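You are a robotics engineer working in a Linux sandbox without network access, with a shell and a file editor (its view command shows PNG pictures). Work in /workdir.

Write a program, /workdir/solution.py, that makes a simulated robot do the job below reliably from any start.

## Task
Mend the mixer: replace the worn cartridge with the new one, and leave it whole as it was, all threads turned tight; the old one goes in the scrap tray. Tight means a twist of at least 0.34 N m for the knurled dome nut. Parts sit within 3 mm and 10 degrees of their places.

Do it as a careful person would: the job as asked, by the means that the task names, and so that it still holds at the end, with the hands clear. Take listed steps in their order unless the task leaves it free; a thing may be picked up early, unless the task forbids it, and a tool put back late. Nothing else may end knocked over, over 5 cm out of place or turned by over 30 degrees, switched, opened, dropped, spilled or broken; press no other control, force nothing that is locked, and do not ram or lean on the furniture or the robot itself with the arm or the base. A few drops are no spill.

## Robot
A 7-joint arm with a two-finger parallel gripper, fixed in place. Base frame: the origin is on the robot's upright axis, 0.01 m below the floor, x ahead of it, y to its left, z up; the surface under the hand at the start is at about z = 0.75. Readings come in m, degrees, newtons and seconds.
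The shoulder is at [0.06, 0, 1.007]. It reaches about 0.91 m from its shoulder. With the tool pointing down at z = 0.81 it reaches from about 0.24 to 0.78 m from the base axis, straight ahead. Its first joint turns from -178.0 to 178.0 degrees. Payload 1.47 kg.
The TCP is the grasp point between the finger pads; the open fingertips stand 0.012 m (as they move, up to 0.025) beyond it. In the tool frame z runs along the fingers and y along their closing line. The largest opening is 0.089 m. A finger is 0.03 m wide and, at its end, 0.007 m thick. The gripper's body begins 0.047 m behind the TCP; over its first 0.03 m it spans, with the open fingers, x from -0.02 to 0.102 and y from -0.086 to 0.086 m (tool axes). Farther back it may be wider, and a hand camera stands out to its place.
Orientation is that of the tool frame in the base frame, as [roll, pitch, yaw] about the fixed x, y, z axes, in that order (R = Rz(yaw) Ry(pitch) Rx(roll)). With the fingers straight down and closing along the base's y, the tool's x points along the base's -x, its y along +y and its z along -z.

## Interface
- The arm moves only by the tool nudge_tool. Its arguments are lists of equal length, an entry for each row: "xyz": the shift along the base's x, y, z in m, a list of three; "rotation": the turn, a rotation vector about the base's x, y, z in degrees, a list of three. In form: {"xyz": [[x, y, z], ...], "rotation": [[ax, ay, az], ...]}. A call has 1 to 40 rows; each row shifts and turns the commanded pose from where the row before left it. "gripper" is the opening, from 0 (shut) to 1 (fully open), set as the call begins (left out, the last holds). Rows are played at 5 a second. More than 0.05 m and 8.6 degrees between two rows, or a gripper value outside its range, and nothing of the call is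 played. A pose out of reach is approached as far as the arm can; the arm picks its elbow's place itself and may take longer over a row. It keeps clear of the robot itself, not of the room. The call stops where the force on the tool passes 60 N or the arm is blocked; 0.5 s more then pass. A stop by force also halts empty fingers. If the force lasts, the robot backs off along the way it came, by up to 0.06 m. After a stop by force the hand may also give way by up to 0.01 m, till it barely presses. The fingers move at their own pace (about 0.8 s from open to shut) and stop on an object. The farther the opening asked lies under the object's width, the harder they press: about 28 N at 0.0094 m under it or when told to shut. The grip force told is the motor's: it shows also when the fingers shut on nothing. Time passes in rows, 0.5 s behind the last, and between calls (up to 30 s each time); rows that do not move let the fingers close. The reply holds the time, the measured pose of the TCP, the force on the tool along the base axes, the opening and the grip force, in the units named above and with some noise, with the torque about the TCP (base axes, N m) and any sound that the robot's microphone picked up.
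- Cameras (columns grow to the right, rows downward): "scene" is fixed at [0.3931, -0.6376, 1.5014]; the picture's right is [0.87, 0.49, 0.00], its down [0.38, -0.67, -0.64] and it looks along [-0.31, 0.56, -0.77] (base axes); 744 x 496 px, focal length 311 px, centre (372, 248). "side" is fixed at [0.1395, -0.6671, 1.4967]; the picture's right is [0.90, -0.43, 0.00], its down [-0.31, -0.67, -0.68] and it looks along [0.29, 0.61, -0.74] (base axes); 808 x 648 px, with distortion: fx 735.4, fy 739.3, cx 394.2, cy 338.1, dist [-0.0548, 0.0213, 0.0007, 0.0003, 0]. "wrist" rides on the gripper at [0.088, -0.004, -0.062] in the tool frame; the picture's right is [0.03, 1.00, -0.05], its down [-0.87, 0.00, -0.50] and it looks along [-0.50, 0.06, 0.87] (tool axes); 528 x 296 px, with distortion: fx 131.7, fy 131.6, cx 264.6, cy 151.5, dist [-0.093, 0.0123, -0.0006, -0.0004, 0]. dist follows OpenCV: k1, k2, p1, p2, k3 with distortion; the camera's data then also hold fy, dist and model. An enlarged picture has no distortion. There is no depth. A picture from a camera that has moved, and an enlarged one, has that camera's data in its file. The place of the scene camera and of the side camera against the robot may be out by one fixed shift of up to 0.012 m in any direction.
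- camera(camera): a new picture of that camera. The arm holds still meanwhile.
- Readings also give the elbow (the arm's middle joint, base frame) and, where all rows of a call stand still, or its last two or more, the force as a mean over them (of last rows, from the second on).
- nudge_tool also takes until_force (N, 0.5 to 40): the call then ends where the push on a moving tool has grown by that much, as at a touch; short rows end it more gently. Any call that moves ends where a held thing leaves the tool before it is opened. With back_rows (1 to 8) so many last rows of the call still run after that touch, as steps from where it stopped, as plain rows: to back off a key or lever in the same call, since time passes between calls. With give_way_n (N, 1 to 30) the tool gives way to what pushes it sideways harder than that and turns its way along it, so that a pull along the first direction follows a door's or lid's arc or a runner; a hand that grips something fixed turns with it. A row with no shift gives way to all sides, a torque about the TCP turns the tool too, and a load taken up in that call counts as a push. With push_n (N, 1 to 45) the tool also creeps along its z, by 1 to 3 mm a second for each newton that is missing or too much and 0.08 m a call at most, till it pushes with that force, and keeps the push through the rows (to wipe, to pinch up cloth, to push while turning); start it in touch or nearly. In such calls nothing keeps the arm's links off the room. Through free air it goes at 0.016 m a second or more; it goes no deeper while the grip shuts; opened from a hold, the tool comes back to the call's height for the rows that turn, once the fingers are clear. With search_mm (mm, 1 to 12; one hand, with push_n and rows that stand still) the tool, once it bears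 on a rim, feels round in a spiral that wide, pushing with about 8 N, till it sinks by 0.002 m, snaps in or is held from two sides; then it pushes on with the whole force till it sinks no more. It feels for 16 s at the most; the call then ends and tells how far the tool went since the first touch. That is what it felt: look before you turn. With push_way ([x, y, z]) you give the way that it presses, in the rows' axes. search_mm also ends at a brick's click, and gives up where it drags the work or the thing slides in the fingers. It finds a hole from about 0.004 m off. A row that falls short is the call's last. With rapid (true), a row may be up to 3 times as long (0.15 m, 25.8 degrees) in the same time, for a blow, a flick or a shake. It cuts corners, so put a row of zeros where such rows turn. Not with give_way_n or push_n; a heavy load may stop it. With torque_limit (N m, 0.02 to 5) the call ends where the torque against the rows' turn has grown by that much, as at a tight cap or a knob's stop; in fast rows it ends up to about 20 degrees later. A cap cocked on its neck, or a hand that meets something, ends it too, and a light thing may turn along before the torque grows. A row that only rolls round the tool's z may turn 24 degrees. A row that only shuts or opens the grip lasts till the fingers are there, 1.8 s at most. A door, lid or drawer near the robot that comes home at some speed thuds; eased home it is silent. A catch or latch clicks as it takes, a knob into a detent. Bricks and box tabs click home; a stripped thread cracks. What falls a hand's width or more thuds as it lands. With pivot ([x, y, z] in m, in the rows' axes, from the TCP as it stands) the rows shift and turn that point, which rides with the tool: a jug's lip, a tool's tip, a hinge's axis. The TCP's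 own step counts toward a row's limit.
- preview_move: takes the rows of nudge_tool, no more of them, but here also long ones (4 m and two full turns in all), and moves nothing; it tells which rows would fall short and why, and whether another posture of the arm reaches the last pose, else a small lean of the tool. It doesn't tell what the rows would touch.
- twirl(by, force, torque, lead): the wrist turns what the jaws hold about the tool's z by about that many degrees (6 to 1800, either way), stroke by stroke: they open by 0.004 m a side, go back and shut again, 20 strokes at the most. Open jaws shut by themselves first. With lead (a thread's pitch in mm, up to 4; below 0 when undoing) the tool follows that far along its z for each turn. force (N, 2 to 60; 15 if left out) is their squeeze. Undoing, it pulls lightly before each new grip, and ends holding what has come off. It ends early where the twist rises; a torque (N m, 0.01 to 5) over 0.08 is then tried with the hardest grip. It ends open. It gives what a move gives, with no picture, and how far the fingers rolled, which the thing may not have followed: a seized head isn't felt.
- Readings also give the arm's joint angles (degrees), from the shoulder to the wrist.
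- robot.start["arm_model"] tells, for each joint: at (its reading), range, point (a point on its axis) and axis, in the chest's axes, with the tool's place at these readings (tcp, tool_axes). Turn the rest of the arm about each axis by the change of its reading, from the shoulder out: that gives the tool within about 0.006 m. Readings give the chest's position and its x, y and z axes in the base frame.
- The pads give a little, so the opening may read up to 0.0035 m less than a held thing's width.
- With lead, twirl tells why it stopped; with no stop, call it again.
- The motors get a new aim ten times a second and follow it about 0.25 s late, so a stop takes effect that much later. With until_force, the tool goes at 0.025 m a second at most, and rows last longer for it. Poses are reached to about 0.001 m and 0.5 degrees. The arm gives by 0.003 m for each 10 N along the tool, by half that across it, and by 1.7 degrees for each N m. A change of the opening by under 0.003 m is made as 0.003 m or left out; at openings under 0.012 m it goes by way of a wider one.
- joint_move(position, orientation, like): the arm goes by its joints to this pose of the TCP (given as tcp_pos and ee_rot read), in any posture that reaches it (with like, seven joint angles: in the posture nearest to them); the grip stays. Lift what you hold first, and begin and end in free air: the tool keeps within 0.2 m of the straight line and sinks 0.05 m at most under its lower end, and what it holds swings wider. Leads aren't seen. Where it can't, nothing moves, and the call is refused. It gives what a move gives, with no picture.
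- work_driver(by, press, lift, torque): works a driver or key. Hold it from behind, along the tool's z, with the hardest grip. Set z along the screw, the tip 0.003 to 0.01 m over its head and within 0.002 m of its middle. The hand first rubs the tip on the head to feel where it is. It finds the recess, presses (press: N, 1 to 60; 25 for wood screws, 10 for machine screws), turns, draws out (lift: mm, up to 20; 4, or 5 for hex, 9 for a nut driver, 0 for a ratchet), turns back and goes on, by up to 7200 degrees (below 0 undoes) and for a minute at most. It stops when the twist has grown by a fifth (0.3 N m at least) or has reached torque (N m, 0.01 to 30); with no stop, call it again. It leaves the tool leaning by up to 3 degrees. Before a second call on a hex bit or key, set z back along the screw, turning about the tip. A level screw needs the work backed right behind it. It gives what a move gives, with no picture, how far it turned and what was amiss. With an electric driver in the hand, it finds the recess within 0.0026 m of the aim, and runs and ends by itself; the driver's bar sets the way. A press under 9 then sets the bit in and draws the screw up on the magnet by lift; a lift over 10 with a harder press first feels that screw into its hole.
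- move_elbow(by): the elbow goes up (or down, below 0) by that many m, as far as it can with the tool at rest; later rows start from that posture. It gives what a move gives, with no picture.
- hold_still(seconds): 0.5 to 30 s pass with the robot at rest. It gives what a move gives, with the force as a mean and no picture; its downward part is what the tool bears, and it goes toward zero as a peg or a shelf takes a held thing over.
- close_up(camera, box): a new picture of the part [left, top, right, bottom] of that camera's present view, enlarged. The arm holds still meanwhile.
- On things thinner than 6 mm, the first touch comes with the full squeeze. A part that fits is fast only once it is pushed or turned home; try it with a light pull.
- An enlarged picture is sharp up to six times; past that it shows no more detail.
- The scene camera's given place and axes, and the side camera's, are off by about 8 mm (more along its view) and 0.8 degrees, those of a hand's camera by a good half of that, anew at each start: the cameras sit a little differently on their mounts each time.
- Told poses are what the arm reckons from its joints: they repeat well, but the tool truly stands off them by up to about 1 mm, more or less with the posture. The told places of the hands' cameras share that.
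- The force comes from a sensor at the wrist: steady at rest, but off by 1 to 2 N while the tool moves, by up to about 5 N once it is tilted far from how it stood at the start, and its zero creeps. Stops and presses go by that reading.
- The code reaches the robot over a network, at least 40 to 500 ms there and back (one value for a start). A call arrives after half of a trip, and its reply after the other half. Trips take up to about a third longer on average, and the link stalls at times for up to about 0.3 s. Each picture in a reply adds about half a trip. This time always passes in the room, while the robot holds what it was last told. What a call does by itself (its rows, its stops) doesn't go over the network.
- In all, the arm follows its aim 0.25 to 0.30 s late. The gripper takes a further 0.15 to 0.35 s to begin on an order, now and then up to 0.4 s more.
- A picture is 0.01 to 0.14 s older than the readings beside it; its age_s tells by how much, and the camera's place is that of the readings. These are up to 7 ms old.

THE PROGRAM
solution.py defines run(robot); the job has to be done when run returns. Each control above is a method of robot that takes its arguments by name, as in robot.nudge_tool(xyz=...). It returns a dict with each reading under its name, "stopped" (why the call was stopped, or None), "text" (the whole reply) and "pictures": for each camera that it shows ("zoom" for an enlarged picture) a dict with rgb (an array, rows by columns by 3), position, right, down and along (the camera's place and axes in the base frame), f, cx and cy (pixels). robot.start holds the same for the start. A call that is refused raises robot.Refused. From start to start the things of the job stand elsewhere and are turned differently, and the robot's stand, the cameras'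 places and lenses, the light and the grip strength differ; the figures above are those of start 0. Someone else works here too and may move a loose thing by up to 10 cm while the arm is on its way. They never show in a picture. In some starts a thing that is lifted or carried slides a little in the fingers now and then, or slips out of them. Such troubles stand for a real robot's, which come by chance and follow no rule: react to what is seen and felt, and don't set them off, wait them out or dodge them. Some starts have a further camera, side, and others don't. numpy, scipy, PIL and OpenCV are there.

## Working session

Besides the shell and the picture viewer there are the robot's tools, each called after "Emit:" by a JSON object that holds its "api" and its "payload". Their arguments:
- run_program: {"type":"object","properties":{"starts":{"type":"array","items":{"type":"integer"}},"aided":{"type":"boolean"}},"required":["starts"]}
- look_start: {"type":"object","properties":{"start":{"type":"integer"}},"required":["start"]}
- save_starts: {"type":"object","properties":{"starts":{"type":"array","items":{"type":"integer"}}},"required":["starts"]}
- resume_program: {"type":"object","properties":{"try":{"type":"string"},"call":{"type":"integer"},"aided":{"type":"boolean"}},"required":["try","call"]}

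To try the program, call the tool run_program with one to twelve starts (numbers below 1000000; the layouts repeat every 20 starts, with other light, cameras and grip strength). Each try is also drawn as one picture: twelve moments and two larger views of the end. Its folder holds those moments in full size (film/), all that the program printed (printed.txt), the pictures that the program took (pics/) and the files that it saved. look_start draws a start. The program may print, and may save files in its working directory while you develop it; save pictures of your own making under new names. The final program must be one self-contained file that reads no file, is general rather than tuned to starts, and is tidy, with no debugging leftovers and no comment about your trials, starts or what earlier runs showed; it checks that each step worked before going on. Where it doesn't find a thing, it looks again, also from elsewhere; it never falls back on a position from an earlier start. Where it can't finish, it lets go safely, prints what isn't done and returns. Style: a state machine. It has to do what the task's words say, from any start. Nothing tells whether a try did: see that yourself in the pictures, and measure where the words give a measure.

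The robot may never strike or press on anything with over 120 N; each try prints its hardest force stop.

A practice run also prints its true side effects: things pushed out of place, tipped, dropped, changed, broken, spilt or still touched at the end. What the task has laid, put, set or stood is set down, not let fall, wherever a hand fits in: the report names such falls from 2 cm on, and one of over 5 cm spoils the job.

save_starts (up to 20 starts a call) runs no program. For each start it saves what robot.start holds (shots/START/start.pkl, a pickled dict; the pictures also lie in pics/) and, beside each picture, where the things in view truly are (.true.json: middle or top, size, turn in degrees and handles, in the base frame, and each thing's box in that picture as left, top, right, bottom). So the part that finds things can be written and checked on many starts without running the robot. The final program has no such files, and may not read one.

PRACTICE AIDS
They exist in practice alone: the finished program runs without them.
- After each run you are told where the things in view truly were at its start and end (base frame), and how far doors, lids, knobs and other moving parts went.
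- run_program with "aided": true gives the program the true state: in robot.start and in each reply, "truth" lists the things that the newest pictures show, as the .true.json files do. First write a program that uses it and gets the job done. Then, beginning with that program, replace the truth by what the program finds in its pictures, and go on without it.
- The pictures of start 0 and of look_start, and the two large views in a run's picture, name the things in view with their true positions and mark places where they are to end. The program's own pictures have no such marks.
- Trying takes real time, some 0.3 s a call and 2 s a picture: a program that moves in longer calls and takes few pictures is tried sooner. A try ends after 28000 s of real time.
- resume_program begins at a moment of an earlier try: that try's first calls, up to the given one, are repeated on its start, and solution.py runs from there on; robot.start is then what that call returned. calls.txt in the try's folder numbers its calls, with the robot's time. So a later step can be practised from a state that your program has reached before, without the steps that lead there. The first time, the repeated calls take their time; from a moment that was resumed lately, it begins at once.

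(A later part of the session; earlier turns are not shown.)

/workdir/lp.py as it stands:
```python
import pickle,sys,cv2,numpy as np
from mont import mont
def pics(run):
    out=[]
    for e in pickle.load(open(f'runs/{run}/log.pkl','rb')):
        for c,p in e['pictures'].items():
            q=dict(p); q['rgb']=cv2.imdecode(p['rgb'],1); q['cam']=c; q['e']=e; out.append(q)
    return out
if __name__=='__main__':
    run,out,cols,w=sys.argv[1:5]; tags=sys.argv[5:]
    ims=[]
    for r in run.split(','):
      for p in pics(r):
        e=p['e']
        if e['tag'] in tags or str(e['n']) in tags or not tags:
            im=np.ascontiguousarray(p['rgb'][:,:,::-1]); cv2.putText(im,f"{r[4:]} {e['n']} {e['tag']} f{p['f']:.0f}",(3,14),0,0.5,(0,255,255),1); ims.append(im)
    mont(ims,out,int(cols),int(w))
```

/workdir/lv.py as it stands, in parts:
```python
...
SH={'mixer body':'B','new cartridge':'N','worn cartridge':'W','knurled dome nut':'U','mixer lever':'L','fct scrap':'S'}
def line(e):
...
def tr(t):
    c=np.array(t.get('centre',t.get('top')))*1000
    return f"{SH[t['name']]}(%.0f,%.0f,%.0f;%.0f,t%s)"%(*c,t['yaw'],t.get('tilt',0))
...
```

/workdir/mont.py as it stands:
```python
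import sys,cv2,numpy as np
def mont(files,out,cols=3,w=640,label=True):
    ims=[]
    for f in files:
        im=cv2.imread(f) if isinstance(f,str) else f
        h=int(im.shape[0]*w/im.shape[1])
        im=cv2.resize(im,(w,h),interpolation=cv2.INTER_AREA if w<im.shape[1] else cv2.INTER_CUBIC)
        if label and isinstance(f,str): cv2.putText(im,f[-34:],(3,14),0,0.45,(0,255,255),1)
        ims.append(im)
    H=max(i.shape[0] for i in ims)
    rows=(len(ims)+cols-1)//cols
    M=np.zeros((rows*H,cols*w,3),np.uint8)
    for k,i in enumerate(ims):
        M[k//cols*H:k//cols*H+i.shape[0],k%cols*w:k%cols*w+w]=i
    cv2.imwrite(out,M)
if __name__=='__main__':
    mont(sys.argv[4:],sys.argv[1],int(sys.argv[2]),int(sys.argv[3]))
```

```bash
cd /workdir; for a in "2 205 211" "7 199 205" "8 192 198" "11 215 221" "6 264 270"; do set -- $a; echo == $1; python3 lv.py 015_start$1 $2 $3 | cut -c1-200; done
```

```text
== 2
205 nut  d(0,0,-41;0) p(200.6,491.4,774.5) y36 g75.5 F(0,-0,0.3) T0.00 
206 nut  d(0,0,-15;0) p(200.5,491.6,760.3) y36 g75.5 F(-0,-0,0.0) T0.01 
207 nut grip=0.0 d(0,0,0;0) p(200.6,491.8,760.4) y36 g52.7 F(-0,-1,1.5) T0.03 U(200,492,752;-126,t0)
208 nut_hand2 came=wrist,box=[221, 129, 357, 262] 
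209 nut_hand2  d(-0,1,191;0) p(200.4,491.9,951.2) y36 g35.4 F(-0,-1,0.0) T0.01 STOP:stopped in row 7: the held thing left the  HEARD:thud U(200,494,752;-149,t0)
210 nut_hand2  d(263,-284,-0;-9) p(463.5,207.7,950.8) y27 g0.0 F(0,-0,-0.3) T0.00 
211 nut_hand2 grip=1.0 d(-0,-0,35;-60) p(463.3,207.6,986.4) y-33 g88.7 F(0,-0,-0.2) T0.00 
== 7
199 nut  d(0,0,0;0) p(668.7,149.9,814.8) y59 g74.9 F(0,0,0.5) T0.00 
200 nut  d(0,0,-42;0) p(669.2,150.1,773.7) y59 g74.9 F(-0,0,0.6) T-0.01 
201 nut  d(0,0,-15;0) p(668.6,149.8,758.1) y59 g74.9 F(0,0,0.6) T0.01 
202 nut grip=0.0 d(0,0,0;0) p(668.7,149.8,758.3) y59 g54.7 F(0,0,0.7) T0.01 U(668,150,752;-88,t0)
203 nut_hand2 came=wrist,box=[191, 127, 323, 258] 
204 nut_hand2  d(-0,-0,202;0) p(668.0,149.9,906.1) y59 g0.0 F(0,0,0.3) T0.00 STOP:stopped in row 6: the held thing left the  U(693,140,752;-82,t0)
205 nut_hand2 grip=1.0 d(0,0,79;-105) p(668.0,149.9,984.9) y-46 g88.8 F(0,0,0.5) T0.00 
== 8
192 nut  d(0,0,-41;0) p(539.7,257.2,782.0) y42 g74.9 F(-0,1,0.3) T0.01 
193 nut  d(0,0,-15;0) p(540.0,257.2,766.9) y42 g74.9 F(0,1,0.1) T0.01 
194 nut grip=0.0 d(0,0,0;0) p(540.0,257.4,767.1) y42 g48.5 F(-0,1,0.2) T0.01 U(541,258,758;55,t0)
195 nut_hand2 came=wrist,box=[189, 147, 333, 285] 
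196 nut_hand2  d(0,-1,174;0) p(540.3,257.4,887.8) y42 g7.9 F(-0,0,0.0) T0.00 STOP:stopped in row 5: the held thing left the  U(541,255,758;49,t0)
197 nut_hand2  d(-2,-145,54;-29) p(537.4,111.7,942.0) y13 g0.0 F(-0,0,0.5) T0.00 
198 nut_hand2 grip=1.0 d(-1,-0,51;-60) p(537.7,111.3,993.6) y-47 g88.8 F(-0,0,-0.1) T0.01 
== 11
215 nut  d(0,0,0;0) p(131.9,639.6,815.0) y55 g75.6 F(0,-0,0.1) T0.01 
216 nut  d(0,0,-41;0) p(131.3,640.3,774.3) y55 g75.6 F(0,0,0.2) T0.01 
217 nut  d(0,0,-15;0) p(131.9,639.9,759.5) y55 g75.6 F(0,-0,0.1) T0.00 
218 nut grip=0.0 d(0,0,0;0) p(131.6,640.2,759.8) y55 g50.8 F(0,-0,1.5) T0.01 U(132,639,751;-42,t0)
219 nut_hand2 came=wrist,box=[223, 131, 343, 249] 
220 nut_hand2  d(-0,0,183;0) p(131.3,640.6,881.1) y55 g0.0 F(0,0,0.2) T0.00 STOP:stopped in row 5: the held thing left the  U(132,640,750;-45,t0)
221 nut_hand2 grip=1.0 d(0,0,104;-31) p(131.3,641.0,985.2) y24 g88.8 F(0,-0,0.3) T0.00 
== 6
264 nut  d(0,0,-41;0) p(481.2,289.0,788.8) y37 g74.8 F(0,-1,0.2) T-0.01 
265 nut  d(0,0,-15;0) p(481.5,289.4,773.6) y37 g74.8 F(0,-1,-0.3) T0.00 
266 nut grip=0.0 d(0,0,0;0) p(481.5,288.8,773.8) y37 g53.6 F(-0,-1,-0.1) T-0.01 U(482,288,766;151,t0)
267 nut_hand2 came=wrist,box=[193, 140, 336, 281] 
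268 nut_hand2  d(0,-0,195;0) p(480.9,288.7,968.5) y37 g43.3 F(-0,-1,-0.2) T0.00 STOP:stopped in row 7: the held thing left the  HEARD:thud U(366,407,777;-91,t99)
269 nut_hand2  d(42,-144,0;-19) p(521.7,145.0,968.8) y18 g0.0 F(0,-1,-0.4) T0.00 U(399,415,766;-34,t180)
270 nut_hand2 grip=1.0 d(-1,0,31;-60) p(522.1,144.7,1000.5) y-42 g88.8 F(0,-1,-0.3) T-0.01 
```

```bash
cd /workdir && cat > slides.py <<'E'
import pickle,sys,numpy as np
from scipy.spatial.transform import Rotation as Ro
from lv import SH
for run in sys.argv[1:]:
    L=pickle.load(open(f'{run}/log.pkl','rb')); last={}; out=[]
    for e in L:
        if 'tcp_pos' not in e: continue
        p=np.array(e['tcp_pos']); R=Ro.from_euler('xyz',e['ee_rot'],degrees=True).as_matrix()
        for t in e.get('truth') or []:
            if t['name'] not in SH: continue
            c=np.array(t.get('centre',t.get('top'))); rel=R.T@(c-p)*1000
            near=abs(rel[1])<5 and abs(rel[0])<45 and -10<rel[2]<60 and e['grip_force']>10
            g=e['finger_gap']; k=SH[t['name']]
            held=near and ((k=='L' and .036<g<.046) or (k=='U' and g>.046) or (k in 'NW' and .005<g<.014))
            yaw=(t['yaw']-e['ee_rot'][2]+180)%360-180
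            o=last.get(k)
            if o:
                if held and o[0] and not e['tag'] in('tighten','loosen'):
                    if np.linalg.norm(rel-o[1])>1.9 or abs(t.get('tilt',0)-o[3])>=2: out.append(f"{e['n']} {e['tag']} {k} slide {np.round(rel-o[1],1)} tilt {o[3]}->{t.get('tilt',0)} yaw{(yaw-o[4]+180)%360-180:.0f}")
                elif not held and not o[0] and np.linalg.norm(c-o[2])>0.006: out.append(f"{e['n']} {e['tag']} {k} MOVED {np.round((c-o[2])*1000)} tilt {t.get('tilt',0)}")
            last[k]=(held,rel,c,t.get('tilt',0),yaw)
    print('==',run); print('\n'.join(out))
E
python3 slides.py runs/015_start* runs/013*
```

```text
== runs/015_start1

== runs/015_start10
111 unscrew U slide [ 1.4  1.6 -0.7] tilt 0->0 yaw-0
== runs/015_start11
90 unscrew U slide [-1.9 -0.7  0.2] tilt 0->0 yaw-0
97 unscrew U slide [-2.4 -0.3 -0.7] tilt 0->0 yaw0
104 unscrew U slide [-2.3  0.7  0.8] tilt 0->0 yaw1
== runs/015_start12
111 nut_hand0 U slide [-0.2  1.   3.9] tilt 1->0 yaw-1
167 new_hand0 N slide [-0.   1.6  5.8] tilt 1->0 yaw-0
202 screw U slide [-0.   0.4  5.9] tilt 0->1 yaw-1
250 tighten B MOVED [ 3.  4. 15.] tilt 1
250 tighten N MOVED [ 2.  2. 16.] tilt 1
251 tighten B MOVED [  2.   2. -15.] tilt 0
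251 tighten N MOVED [  3.   2. -16.] tilt 0
== runs/015_start2
110 unscrew U slide [ 1.9 -0.   0.5] tilt 0->0 yaw0
== runs/015_start3
281 tighten B MOVED [7. 2. 5.] tilt 6
281 tighten N MOVED [1. 1. 8.] tilt 6
282 tighten B MOVED [-5. -2. -5.] tilt 0
282 tighten N MOVED [ 1.  0. -8.] tilt 0
289 lever_wide L MOVED [-53. -52.   0.] tilt 0
== runs/015_start4
236 screw U slide [0.7 1.8 0.3] tilt 0->0 yaw1
== runs/015_start5

== runs/015_start6
107 unscrew U slide [-1.9 -0.4 -0.9] tilt 0->0 yaw-0
118 unscrew U slide [0.8 2.  0.3] tilt 0->0 yaw-0
235 new_hand0 N slide [ 0.4 -0.1  3.6] tilt 1->0 yaw0
269 nut_hand2 U MOVED [ 33.   8. -11.] tilt 180
== runs/015_start7
174 new_hand0 N slide [ 1.5 -1.5 -0.2] tilt 0->0 yaw-0
== runs/015_start8
166 new_hand0 N slide [-0.   0.9  4.8] tilt 1->0 yaw0
== runs/015_start9
184 worn_hand0 W slide [ 0.5 -0.2  4.6] tilt 1->0 yaw0
187 scrap W slide [-0.6  0.7  5.7] tilt 0->0 yaw-1
225 insert N MOVED [ 0.  0. -6.] tilt 1
== runs/013_start12
32 lever_off B MOVED [-4.  9.  0.] tilt 0
32 lever_off U MOVED [-13.  17.   0.] tilt 0
32 lever_off L MOVED [ 1.  6. -1.] tilt 0
34 lever_hand0 L MOVED [ 0.  1. 24.] tilt 0
35 lever_hand0 L MOVED [ 0.  0. 47.] tilt 0
36 lever_hand0 L MOVED [ 126. -135.   -5.] tilt 27
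37 lever_hand0 L MOVED [   1.    1. -168.] tilt 18
40 lever_hand1 L MOVED [  2.  -4. -15.] tilt 0
189 screw U slide [-0.6  0.7 -0.8] tilt 7->1 yaw-1
195 screw U slide [0.  0.5 0.3] tilt 4->6 yaw-1
200 screw U slide [0.9 0.  1.1] tilt 3->0 yaw0
224 tighten B MOVED [-17.  38.   0.] tilt 0
== runs/013_start2
37 lever_hand0 L slide [ 0.2 -0.2  1.3] tilt 0->2 yaw0
81 unscrew U slide [-0.7  1.9  0.2] tilt 0->0 yaw0
88 unscrew U slide [-0.5  1.7 -0.7] tilt 0->0 yaw0
116 worn_hand0 B MOVED [ 0. -1. 66.] tilt 3
117 worn_hand0 B MOVED [ 163. -329.   -1.] tilt 2
119 scrap B MOVED [ 13.  -3. -46.] tilt 1
119 scrap W slide [-1.7  0.3 -3.3] tilt 0->1 yaw0
119 scrap S MOVED [12. -1.  0.] tilt 0
141 new_hand0 B MOVED [ -2. -19.   0.] tilt 1
141 new_hand0 N slide [1.8 0.1 3.3] tilt 0->0 yaw0
141 new_hand0 S MOVED [ -3. -21.   0.] tilt 0
142 new_hand0 N slide [-1.9  2.  -0.1] tilt 0->4 yaw-0
144 insert B MOVED [ -5. -22.  -1.] tilt 1
144 insert W MOVED [ -7. -45.  -1.] tilt 1
144 insert S MOVED [ -4. -23.   0.] tilt 0
149 insert N slide [-1.1  1.6 -1.3] tilt 3->5 yaw1
150 insert N slide [ 0.3 -1.  -3.3] tilt 5->3 yaw-1
152 insert N MOVED [ 7. -3. -2.] tilt 26
158 insert B MOVED [-5. -6.  0.] tilt 1
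158 insert N MOVED [ -2.   1. -14.] tilt 25
158 insert W MOVED [-5. -7.  0.] tilt 1
158 insert S MOVED [-5. -6.  0.] tilt 0
159 insert N MOVED [ -1.   2. -10.] tilt 25
160 insert N MOVED [-10.  30. -65.] tilt 89
175 nut_hand3 U slide [-1.3 -2.5  0.5] tilt 0->0 yaw0
181 screw N MOVED [ 1. -9.  0.] tilt 89
231 tighten U MOVED [  8.  15. -10.] tilt 179
```

```bash
cd /workdir
python3 lv.py 015_start2 178 200 | cut -c1-200; python3 lv.py 015_start5 275 291 | cut -c1-200; python3 - <<'E'
import pickle
L=pickle.load(open('/workdir/runs/015_start5/log.pkl','rb')); print(L[0]['arm_model'])
E
```

```text
178 new_hand0  d(-1,-1,136;0) p(355.0,386.8,951.1) y-169 g9.2 F(0,-0,-1.0) T0.00 N(355,387,911;101,t0)
179 new_hand0  d(108,-180,0;-145) p(463.1,207.0,950.8) y46 g9.2 F(0,-1,-0.8) T0.01 N(464,208,910;-43,t0)
180 new_hand0  d(0,0,-30;0) p(462.9,207.3,920.8) y46 g9.2 F(0,-0,-1.2) T0.01 N(464,208,880;-43,t0)
181 new_hand1 came=wrist,box=[226, 91, 348, 213] 
182 insert  d(0,0,0;0) p(463.0,207.4,920.9) y46 g9.2 F(0,-1,-0.8) T0.00 
183 insert unti=5 d(0,0,-42;0) p(463.3,207.2,904.3) y46 g9.2 F(-0,-0,-0.5) T0.00 STOP:stopped in row 8: the force on the tool ch N(464,208,864;-44,t0)
184 insert  d(0,0,0;0) p(463.4,207.2,904.3) y46 g9.2 F(-0,-1,-0.6) T0.00 
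185 insert  d(-2,-1,-7;0) p(461.5,206.4,897.3) y46 g9.2 F(0,-0,-0.6) T0.01 N(463,207,857;-44,t0)
186 insert  d(-3,-1,-10;0) p(461.1,206.0,895.0) y46 g9.2 F(-2,-1,12.9) T0.03 N(463,207,854;-44,t1)
187 insert grip=0.45 d(0,0,0;0) p(461.1,206.0,895.0) y46 g40.5 F(-0,-0,0.4) T0.01 
188 insert  d(5,3,23;-0) p(463.9,208.0,910.4) y46 g40.5 F(0,0,0.0) T-0.01 
189 insert grip=0.0 d(0,0,0;0) p(464.1,207.9,910.6) y46 g8.5 F(0,-0,-0.1) T0.06 
190 insert unti=3 d(0,0,-20;0) p(464.1,207.9,910.6) y46 g8.5 F(0,-0,0.3) T0.06 STOP:stopped in row 2: the force on the tool ch 
191 insert  d(0,0,0;0) p(464.1,207.9,910.6) y46 g8.5 F(0,-0,0.2) T0.05 
192 insert  d(-2,-1,-7;0) p(464.0,208.0,910.6) y46 g8.5 F(-2,-2,11.6) T0.07 
193 insert  d(-3,-2,-9;0) p(464.0,208.1,908.0) y46 g8.2 F(0,-1,20.5) T0.02 N(463,207,852;-44,t1)
194 insert  d(-1,-0,-3;0) p(463.7,207.9,905.7) y46 g8.2 F(2,1,20.0) T0.00 N(463,207,849;-44,t1)
195 insert  d(-1,-0,-3;0) p(463.7,207.9,905.7) y46 g8.2 F(-0,-0,25.6) T0.02 
196 insert grip=0.84 d(6,3,26;0) p(463.3,208.2,914.7) y46 g75.5 F(-0,-0,0.1) T0.00 N(463,207,849;-44,t2)
197 new_in came=wrist,box=[233, 82, 340, 190] 
198 board came=wrist,box=[210, 37, 359, 185] 
199 board  d(0,0,37;0) p(463.0,208.1,951.1) y46 g75.5 F(0,-0,-0.4) T0.00 
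200 board  d(-263,283,0;-10) p(200.7,491.4,950.6) y36 g75.5 F(-0,-0,-0.0) T0.01 
275 lever_han  d(0,0,-38;0) p(451.6,134.6,914.2) y27 g41.0 F(0,0,-0.9) T0.00 L(423,121,905;-64,t0)
276 lever_han came=wrist,box=[167, 147, 314, 288] L(423,121,906;-64,t0)
277 lever_on unti=4 d(0,0,-30;0) p(451.9,134.5,890.3) y27 g41.0 F(0,0,0.7) T0.00 STOP:stopped in row 15: the force on the tool c B(424,120,790;-63,t0) N(451,135,846;-64,t0) U(452,135,844;66,t0) L(423,
278 lever_on  d(0,0,0;0) p(451.8,134.5,890.3) y27 g41.0 F(0,0,0.5) T0.00 
279 lever_on  d(-2,-1,-5;0) p(451.6,134.6,890.2) y27 g41.0 F(0,0,8.3) T0.00 
280 lever_on grip=0.73 d(0,0,0;0) p(451.6,134.6,890.3) y27 g64.7 F(0,-0,0.4) T-0.01 
281 lever_on  d(1,1,46;0) p(450.5,135.0,931.3) y27 g64.7 F(0,0,0.0) T-0.02 
282 lever_on grip=0.0 d(0,0,0;0) p(450.8,134.9,931.6) y27 g0.0 F(-0,-0,0.2) T-0.03 
283 lever_on unti=3 d(0,0,-25;0) p(450.7,135.1,915.1) y27 g0.0 F(-0,-0,0.9) T0.00 STOP:stopped in row 10: the force on the tool c 
284 lever_on  d(0,0,0;0) p(450.9,135.1,915.1) y27 g0.0 F(-0,-0,0.6) T0.01 
285 lever_on  d(-2,-1,-6;0) p(450.9,135.0,914.9) y27 g0.0 F(-0,-0,9.7) T0.00 L(424,121,881;-64,t1)
286 lever_on  d(-3,-1,-9;0) p(450.5,134.9,914.7) y27 g0.0 F(-2,-1,23.7) T-0.01 
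287 lever_on  d(-2,-1,-8;0) p(449.9,134.7,914.2) y27 g0.0 F(-5,-1,34.8) T-0.03 L(423,120,880;-64,t2)
288 lever_on  d(-1,-0,-1;0) p(449.8,134.7,914.1) y27 g0.0 F(-4,-1,36.4) T-0.02 
289 lever_on  d(-0,0,0;0) p(449.5,134.8,914.0) y27 g0.0 F(-2,-0,35.7) T-0.01 L(423,121,880;-64,t2)
290 lever_on grip=1.0 d(9,3,46;0) p(450.8,134.8,937.2) y27 g88.5 F(-0,-0,0.4) T-0.01 L(424,120,882;-63,t0)
291 end came=wrist,box=[195, 119, 291, 214] 
{'at': [-90.95, -60.76, 46.14, 120.31, 40.88, 105.99, 129.43], 'range': [[-175.0, 175.0], [-116.0, 118.0], [-175.0, 175.0], [-3.0, 181.0], [-175.0, 175.0], [-95.0, 178.0], [-175.0, 175.0]], 'point': [[0.06, 0.0, 0.0], [0.06, 0.0, 0.0], [0.0642, 0.2556, 0.1431], [0.1018, 0.2372, 0.1749], [0.3398, 0.0275, 0.3255], [0.3398, 0.0275, 0.3255], [0.388, -0.0312, 0.2285]], 'axis': [[0.0, 0.0, 1.0], [0.9999, -0.0166, 0.0], [0.0145, 0.8724, 0.4885], [0.6986, 0.3407, -0.6292], [0.6103, -0.7427, 0.2754], [0.7726, 0.6348, -0.0001], [-0.0001, 0.0, -1.0]], 'slides': [False, False, False, False, False, False, False], 'tcp': [0.388, -0.0312, 0.0787], 'tool_axes': [[-1.0, 0.0003, 0.0001], [0.0003, 1.0, 0.0], [-0.0001, 0.0, -1.0]]}
```

```bash
cd /workdir && python3 - <<'E'
import pickle,numpy as np
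from lv import line,tr
for s in (1,3,9,10,4,12):
    L=pickle.load(open(f'runs/015_start{s}/log.pkl','rb')); print('==',s)
    for e in L:
        if (e['tag']=='lever_on' or (e['tag']=='touch' and e['stopped']) or (e['tag']=='lever_off' and e['args'].get('gripper')==0)) and e['call']=='nudge_tool' and (abs(e['contact_force'][2])>2.5 or e['stopped'] or e.get('heard') or e['tag']=='lever_off'):
            print(line(e).replace('STOP:stopped in row','S').replace('the force on the tool c',''),' '.join(tr(t) for t in e['truth'] if t['name'] in('mixer lever',)))
E
```

```text
== 1
27 touch unti=3 d(0,0,-35;0) p(478.3,-78.4,917.5) y22 g0.0 F(-0,0,0.4) T0.01 S 14:  L(447,-90,884;-68,t0)
34 lever_off grip=0.0 d(0,0,0;0) p(479.2,-77.5,890.4) y22 g43.2 F(-0,0,0.2) T0.01 L(448,-90,884;-68,t0)
305 lever_on unti=4 d(0,0,-30;0) p(475.4,-77.7,892.3) y22 g43.2 F(-0,-0,-1.8) T0.02 S 16:  L(444,-90,885;-68,t0)
307 lever_on  d(-2,0,-6;0) p(475.4,-77.9,892.2) y22 g43.2 F(0,-1,7.4) T0.02 L(444,-91,885;-68,t0)
311 lever_on unti=3 d(0,0,-25;0) p(474.8,-78.4,918.8) y22 g0.0 F(-1,-1,0.5) T0.02 S 11:  L(444,-90,885;-68,t0)
313 lever_on  d(-2,0,-6;0) p(474.5,-78.3,918.7) y22 g0.0 F(-0,-1,9.3) T0.02 L(444,-90,885;-68,t1)
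314 lever_on  d(-3,0,-9;0) p(474.5,-78.5,918.4) y22 g0.0 F(-3,-1,23.8) T0.02 L(445,-90,884;-68,t1)
315 lever_on  d(-3,0,-7;0) p(473.8,-78.5,917.8) y22 g0.0 F(-4,-1,34.5) T0.03 L(444,-90,883;-68,t2)
316 lever_on  d(-1,-0,-1;0) p(474.0,-78.4,917.5) y22 g0.0 F(-2,0,35.4) T-0.03 HEARD:snap L(444,-90,884;-68,t0)
== 3
27 touch unti=3 d(0,0,-35;0) p(406.0,78.9,902.2) y9 g0.0 F(-0,0,0.9) T0.01 S 14:  L(375,74,870;-81,t0)
34 lever_off grip=0.0 d(0,0,0;0) p(405.9,79.0,879.1) y9 g40.5 F(-0,0,0.3) T0.00 L(375,74,870;-81,t0)
300 lever_on unti=4 d(0,0,-30;0) p(406.9,81.5,891.6) y9 g40.5 F(3,0,-0.9) T-0.01 S 9: h L(375,76,883;-81,t0)
301 lever_on push=10,sear=4 d(0,0,0;0) p(407.3,81.4,878.4) y9 g40.5 F(1,-0,3.0) T-0.02 S 9: it sank and bears again, HEARD:snap L(375,76,870;-81,t0)
303 lever_on  d(-2,-0,-5;0) p(407.2,81.4,878.4) y9 g40.5 F(-2,1,7.7) T-0.01 L(375,76,870;-81,t0)
307 lever_on unti=3 d(0,0,-25;0) p(406.3,80.7,902.2) y9 g0.0 F(0,0,0.3) T0.00 S 11:  L(375,76,870;-81,t0)
309 lever_on  d(-2,-0,-5;0) p(406.2,80.7,902.2) y9 g0.0 F(1,0,8.2) T0.00 L(375,76,870;-81,t0)
310 lever_on  d(-3,-1,-8;0) p(406.1,80.7,902.3) y9 g0.0 F(-0,-0,21.9) T0.01 L(375,76,870;-81,t0)
311 lever_on  d(-2,-1,-7;0) p(406.0,80.7,902.3) y9 g0.0 F(-2,-0,34.2) T0.00 L(375,76,870;-81,t0)
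== 9
27 touch unti=3 d(0,0,-35;0) p(477.5,300.5,904.7) y17 g0.0 F(-0,-0,0.7) T0.01 S 14:  L(446,291,871;-73,t0)
34 lever_off grip=0.0 d(0,0,0;0) p(477.7,301.2,878.2) y17 g42.2 F(0,-0,0.4) T0.00 L(446,292,871;-73,t0)
335 lever_on unti=4 d(0,0,-30;0) p(476.1,298.2,879.8) y9 g42.2 F(0,0,1.3) T0.02 S 15:  L(443,293,872;-81,t0)
337 lever_on  d(-2,-1,-7;0) p(476.3,298.2,879.5) y9 g42.2 F(-0,0,10.8) T0.01 L(444,293,872;-81,t0)
341 lever_on unti=3 d(0,0,-25;0) p(474.4,298.1,906.2) y9 g0.0 F(-0,-0,1.0) T0.01 S 11:  L(443,293,872;-81,t0)
343 lever_on  d(-2,-1,-8;0) p(474.8,298.0,905.8) y9 g0.0 F(-2,-0,12.9) T0.01 L(444,293,872;-81,t0)
344 lever_on  d(-3,-2,-12;0) p(474.3,297.9,904.8) y9 g0.0 F(-5,-0,32.8) T0.01 HEARD:snap L(443,293,871;-81,t0)
345 lever_on  d(-1,-0,-2;0) p(474.3,297.9,904.8) y9 g0.0 F(-4,-1,37.4) T0.05 L(443,293,871;-81,t0)
346 lever_on  d(-0,0,1;0) p(474.3,297.9,904.8) y9 g0.0 F(-1,0,34.7) T0.05 L(443,293,871;-81,t0)
== 10
27 touch unti=3 d(0,0,-35;0) p(506.9,-270.5,912.9) y-6 g0.0 F(-0,0,0.8) T0.01 S 14:  L(473,-268,879;-96,t0)
34 lever_off grip=0.0 d(0,0,0;0) p(508.0,-270.9,884.7) y-6 g44.1 F(0,1,0.4) T0.00 L(473,-268,879;-96,t0)
312 lever_on unti=4 d(0,0,-30;0) p(504.1,-273.6,901.0) y-9 g44.1 F(1,0,-1.1) T0.01 S 9: h L(470,-268,894;-99,t0)
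313 lever_on push=10,sear=4 d(0,0,0;0) p(504.4,-273.2,886.5) y-9 g44.1 F(0,-0,6.2) T0.01 L(470,-268,880;-99,t0)
314 lever_on  d(0,0,0;0) p(504.3,-273.2,886.5) y-9 g44.1 F(1,-4,4.4) T0.00 L(470,-268,880;-99,t0)
315 lever_on  d(-1,-0,-3;0) p(504.3,-273.2,886.4) y-9 g44.1 F(-2,-3,9.7) T-0.01 L(470,-268,880;-99,t0)
316 lever_on  d(-0,-1,1;0) p(504.4,-273.2,886.4) y-9 g44.1 F(-1,-3,9.7) T-0.01 L(470,-268,880;-99,t0)
317 lever_on  d(-0,-1,1;0) p(504.4,-273.2,886.4) y-9 g44.1 F(-0,-2,8.1) T0.00 L(470,-268,880;-99,t0)
321 lever_on unti=3 d(0,0,-25;0) p(503.1,-269.0,914.0) y-9 g0.0 F(-0,0,0.7) T0.01 S 9: h L(469,-268,880;-99,t0)
323 lever_on  d(-2,1,-8;0) p(503.3,-269.0,913.7) y-9 g0.0 F(-2,0,12.5) T-0.01 L(470,-268,879;-99,t0)
324 lever_on  d(-3,2,-12;0) p(503.0,-268.8,912.4) y-9 g0.0 F(-3,1,28.1) T0.01 HEARD:snap L(470,-268,878;-99,t0)
325 lever_on  d(-2,1,-6;0) p(503.0,-268.8,912.4) y-9 g0.0 F(-3,2,36.9) T-0.02 L(470,-268,878;-99,t0)
326 lever_on  d(-0,0,1;0) p(503.0,-268.8,912.4) y-9 g0.0 F(-2,2,35.2) T-0.02 L(470,-268,878;-99,t0)
== 4
27 touch unti=3 d(0,0,-35;0) p(517.4,-178.3,906.7) y23 g0.0 F(-1,0,2.2) T-0.01 S 14:  L(488,-191,873;-67,t0)
34 lever_off grip=0.0 d(0,0,0;0) p(518.0,-178.4,881.3) y23 g41.2 F(-0,1,0.3) T-0.02 L(488,-191,873;-67,t0)
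297 lever_on unti=4 d(0,0,-30;0) p(514.8,-180.0,882.0) y20 g40.8 F(1,0,0.5) T0.01 S 16:  L(486,-191,874;-70,t0)
299 lever_on  d(-1,1,-6;0) p(514.7,-180.2,881.9) y20 g40.8 F(0,2,9.4) T0.00 L(486,-192,874;-70,t1)
303 lever_on unti=3 d(0,0,-25;0) p(514.0,-182.0,908.2) y20 g0.0 F(-0,0,1.0) T0.01 S 11:  L(486,-192,874;-70,t0)
305 lever_on  d(-2,1,-7;0) p(514.2,-182.0,908.0) y20 g0.0 F(-1,1,10.8) T0.01 L(486,-192,874;-70,t0)
306 lever_on  d(-3,1,-11;0) p(513.9,-182.0,907.7) y20 g0.0 F(-3,2,26.8) T0.01 L(486,-192,874;-70,t1)
307 lever_on  d(-2,1,-7;0) p(513.6,-182.2,907.1) y20 g0.0 F(-4,2,35.2) T0.00 L(486,-192,873;-70,t2)
308 lever_on  d(-1,0,-1;0) p(513.5,-182.1,907.1) y20 g0.0 F(-5,1,36.6) T0.02 L(486,-192,873;-70,t2)
309 lever_on  d(-0,-0,0;0) p(513.3,-181.9,907.0) y20 g0.0 F(-3,1,35.8) T0.01 L(486,-192,873;-70,t2)
== 12
27 touch unti=3 d(0,0,-35;0) p(503.2,485.0,905.5) y39 g0.0 F(-0,-0,0.8) T0.00 S 14:  L(479,465,871;-51,t0)
34 lever_off grip=0.0 d(0,0,0;0) p(503.6,485.0,878.1) y39 g40.7 F(-0,1,0.5) T0.00 HEARD:pop L(479,464,870;-51,t0)
269 lever_on unti=4 d(0,0,-30;0) p(506.1,485.9,880.3) y36 g40.7 F(-0,1,0.2) T0.00 S 15:  L(481,468,872;-56,t0)
271 lever_on  d(-1,-1,-8;0) p(505.8,485.7,880.2) y36 g40.7 F(1,1,7.7) T0.00 L(481,467,872;-56,t0)
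275 lever_on unti=3 d(0,0,-25;0) p(506.1,484.3,906.4) y36 g0.0 F(0,-0,0.2) T0.00 S 10:  L(481,468,872;-56,t0)
277 lever_on  d(-1,-2,-10;0) p(506.1,484.5,906.3) y36 g0.0 F(-0,-1,10.9) T0.01 L(481,468,872;-56,t0)
278 lever_on  d(-2,-2,-15;0) p(505.6,484.4,906.0) y36 g0.0 F(-2,-3,27.7) T0.02 L(481,468,871;-56,t1)
279 lever_on  d(-1,-2,-7;0) p(505.2,483.9,905.6) y36 g0.0 F(-3,-5,35.8) T0.03 L(481,468,870;-56,t2)
280 lever_on  d(-0,-1,0;0) p(505.0,483.7,905.5) y36 g0.0 F(-2,-4,34.8) T0.02 L(481,468,870;-56,t2)
281 lever_on  d(-0,-0,-0;0) p(505.1,483.5,905.4) y36 g0.0 F(-2,-2,34.6) T0.02 L(481,468,870;-56,t2)
```

```bash
cd /workdir && cat > fitc.py <<'E'
import pickle,glob,numpy as np
from scipy.spatial.transform import Rotation as Ro
from scipy.optimize import nnls
def jac(m,q):
    P=np.array(m['point']+[m['tcp']]); A=np.array(m['axis'])
    for i in range(7):
        R=Ro.from_rotvec(A[i]*(q[i]-m['at'][i]),degrees=True).as_matrix()
        P[i+1:]=(P[i+1:]-P[i])@R.T+P[i]; A[i+1:]=A[i+1:]@R.T
    return np.vstack([np.cross(A,P[7]-P[:7]).T,A.T])
rows=[];ys=[];meta=[]
for run in sorted(glob.glob('runs/015*')):
    L=pickle.load(open(run+'/log.pkl','rb')); m=L[0]['arm_model']; base=None
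    for e in L:
        if e['call']!='nudge_tool': continue
        if e['stopped']: base=None; continue
        if 'mean force' not in e: continue
        w=np.r_[e['mean force'],e['wrist_torque']]
        d=np.r_[np.array(e['tcp_pos'])-e['extra']['aim_p'],Ro.from_matrix(Ro.from_euler('xyz',e['ee_rot'],degrees=True).as_matrix()@e['extra']['aim_R'].T).as_rotvec()]
        if np.linalg.norm(w[:3])<2: base=(w,d,e['n'])
        elif base and w[2]>20 and e['n']-base[2]<8:
            J=jac(m,e['joint angles']); dw=w-base[0]; dd=d-base[1]; tau=J.T@dw
            X=np.c_[J*tau, np.r_[dw[:2],0,0,0,0], np.r_[0,0,dw[2],0,0,0], np.r_[0,0,0,dw[3:]], J*np.sign(tau)*(abs(tau)>1)]
            rows.append(X); ys.append(dd); meta.append((run[-7:],e['n'],np.hypot(e['tcp_pos'][0]-.06,e['tcp_pos'][1]),dw,np.round(e['joint angles'])))
W=np.r_[1,1,1,.1,.1,.1]
for nc in (7,10):
    X=np.concatenate([r[:,:nc]*W[:,None] for r in rows]); y=np.concatenate([v*W for v in ys])
    k,_=nnls(X,y); res=(X@k-y).reshape(-1,6)/W
    print(k.round(5),'res mm',res[:,:3].std(0)*1000,'deg',np.degrees(res[:,3:].std(0)),len(rows))
for i in range(0,len(rows),9): print(meta[i][:2],round(meta[i][2],2),meta[i][3].round(1),(ys[i][:3]*1000).round(1),np.degrees(ys[i][3:]).round(1),(res[i,:3]*1000).round(1),np.degrees(res[i,3:]).round(1),meta[i][4])
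E
python3 fitc.py
```

```text
[6.000e-05 2.030e-03 1.970e-03 1.280e-03 7.620e-03 0.000e+00 2.658e-02] res mm [0.64731625 1.47705024 3.40372917] deg [0.45362464 0.33636669 0.13814523] 136
[0.      0.00086 0.00128 0.00125 0.00048 0.00141 0.00912 0.00014 0.00031
 0.02058] res mm [0.41311145 0.64410795 0.41886204] deg [0.15434459 0.12459638 0.08999569] 136
('_start1', 63) 0.43 [-2.9  1.3 28.7 -0.1  0.2 -0. ] [ 4.9 -0.6 16. ] [-0.4 -0.8  0.1] [ 1.3 -0.6  1.5] [-0.1 -0.2 -0.1] [-26.  -2.  16. 135.   0.  46.  20.]
('_start1', 314) 0.42 [-2.4 -0.1 23.3 -0.   0.2  0. ] [ 4.7 -0.9 15.3] [-0.2 -0.8 -0.1] [-0.  -0.1 -0.4] [ 0.  -0.   0.1] [ -5.  -6.  -5. 133.  -1.  52. -32.]
('start10', 192) 0.52 [-2.8  2.1 29.1  0.1  0.1  0. ] [ 4.4 -2.7 18.9] [-0.3 -1.1 -0. ] [ 0.5 -0.4  0.3] [-0.  -0.1 -0. ] [  1.  16. -35. 111.  12.  55. -34.]
('start10', 326) 0.52 [-1.7  1.4 35.   0.1  0.6 -0. ] [ 6.2 -3.2 22.7] [-0.4 -0.7 -0. ] [-0.1 -0.7  0.1] [-0.1 -0.2 -0.1] [  4.  15. -37. 112.  10.  56. -30.]
('start12', 62) 0.66 [-3.  -3.2 35.9 -0.3 -0.1 -0. ] [ 4.7  5.9 30.4] [ 1.1 -1.8 -0.2] [-0.3  0.3 -0.6] [-0.   0.3  0.1] [ 26.  46.  33.  74. -26.  65.  34.]
('start12', 241) 0.65 [ 0.1 -2.8 38.4  0.1  0.4  0.2] [ 7.8  7.3 32.9] [ 1.9 -1.1  0.2] [-0.7  0.3 -0.1] [-0.1 -0.1  0.1] [ 31.  44.  23.  79. -18.  59.  -6.]
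('_start2', 63) 0.45 [-1.9 -1.7 34.3 -0.2  0.  -0. ] [ 7.7  4.1 22.2] [ 0.7 -1.4 -0.1] [-0.2 -0.2 -0.1] [0.  0.  0.1] [ 40.   4. -13. 130.   2.  44.  19.]
('_start3', 187) 0.35 [-1.1  0.5 24.4 -0.   0.1 -0. ] [ 5.5  1.2 15. ] [ 0.2 -0.8  0. ] [ 0.2  0.4 -0.3] [ 0.1 -0.2 -0. ] [ 18. -17.  -6. 148.  -2.  48.   5.]
('_start4', 60) 0.49 [-3.8  2.  34.6 -0.   0.2  0. ] [ 6.  -2.9 20.2] [-0.4 -1.2  0. ] [0.7 0.5 0.2] [ 0.1 -0.  -0. ] [ 20.  14. -42. 121.  13.  48.  10.]
('_start4', 245) 0.49 [-4.7  0.5 37.8  0.1  0.   0.1] [ 7.8 -3.8 25.2] [-0.3 -1.9  0.1] [ 0.2  0.3 -0.2] [-0.1  0.1  0. ] [ -7.  11. -15. 122.   4.  46. -18.]
('_start5', 62) 0.42 [-3.2 -1.6 36.4 -0.1  0.1 -0. ] [ 8.3  2.7 20.4] [ 0.2 -1.5 -0.1] [-0.5 -1.1  0.4] [-0.1  0.1  0.1] [-15.  -3.  34. 137.   2.  44.  18.]
('_start5', 286) 0.41 [-2.  -1.1 23.1 -0.1  0.2 -0. ] [ 4.4  1.5 15.1] [ 0.2 -0.8 -0. ] [ 0.2 -0.2 -0.7] [-0.1 -0.  -0. ] [  9.  -8.  10. 135.   2.  52.  -9.]
('_start6', 253) 0.49 [ 2.2  0.5 20.6  0.  -0.1  0. ] [ 5.9  2.1 16. ] [ 0.5 -1.5 -0. ] [ 0.1 -0.3 -0.4] [-0.1  0.1 -0. ] [ 22.   5.  -5. 120.   0.  54. -21.]
('_start8', 61) 0.49 [-5.4 -1.  36.4 -0.2  0.2 -0. ] [ 7.4 -0.1 21.9] [ 0.4 -1.3 -0.2] [-0.4  2.   0.2] [0.1 0.  0.1] [ 45.  12. -34. 122.  10.  47.  13.]
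('_start9', 61) 0.52 [-1.8 -2.6 34.9 -0.2  0.   0. ] [ 6.3  4.6 21.4] [ 0.5 -1.4 -0.1] [-0.6  0.1 -0.7] [-0.2  0.1  0.2] [-13.  24.  53. 116. -26.  50.  38.]
('_start9', 346) 0.51 [-1.3  0.5 33.9 -0.1  0.5  0. ] [ 5.9  3.  19.4] [ 0.9 -0.4 -0.1] [0.1 0.4 0.2] [-0.  -0.1  0.1] [-85. -24. 115. 113.  26.  58.   8.]
```

```bash
cd /workdir
python3 lp.py $(ls runs | grep 015 | tr '\n' ',' | sed 's/,$//') v/a.png 3 528 5; python3 - <<'E'
from lp import pics
P=pics('015_start5')
for p in P[:12]:
    print(p['e']['n'],p['cam'],{k:v for k,v in p.items() if k not in('rgb','e','cam')}, p['e']['args'])  if p['e']['n'] in(5,11) else 0
print(P[10]['e']['text'])
E
```

```text
5 wrist {'position': array([0.4958, 0.2394, 1.1578]), 'right': array([ 0.5009, -0.8649,  0.0317]), 'down': array([-0.8655, -0.5009,  0.0098]), 'along': array([ 0.0075, -0.0323, -0.9994]), 'f': 168.0, 'cx': 253.9, 'cy': 142.8, 'fy': 167.9, 'dist': array([-1.141e-01,  3.400e-02,  2.000e-04, -1.000e-04,  0.000e+00]), 'model': 'radial', 'age_s': 0.033} {'camera': 'wrist'}
11 zoom {'position': array([0.5355, 0.177 , 1.0919]), 'right': array([ 0.5086, -0.8609,  0.0136]), 'down': array([-0.7447, -0.4319,  0.5089]), 'along': array([-0.4323, -0.2689, -0.8607]), 'f': 1046.2, 'cx': 316.9, 'cy': 269.6, 'age_s': 0.03} {'camera': 'wrist', 'box': [222, 100, 269, 147]}
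4.14 times; it has an f, cx and cy of its own
```

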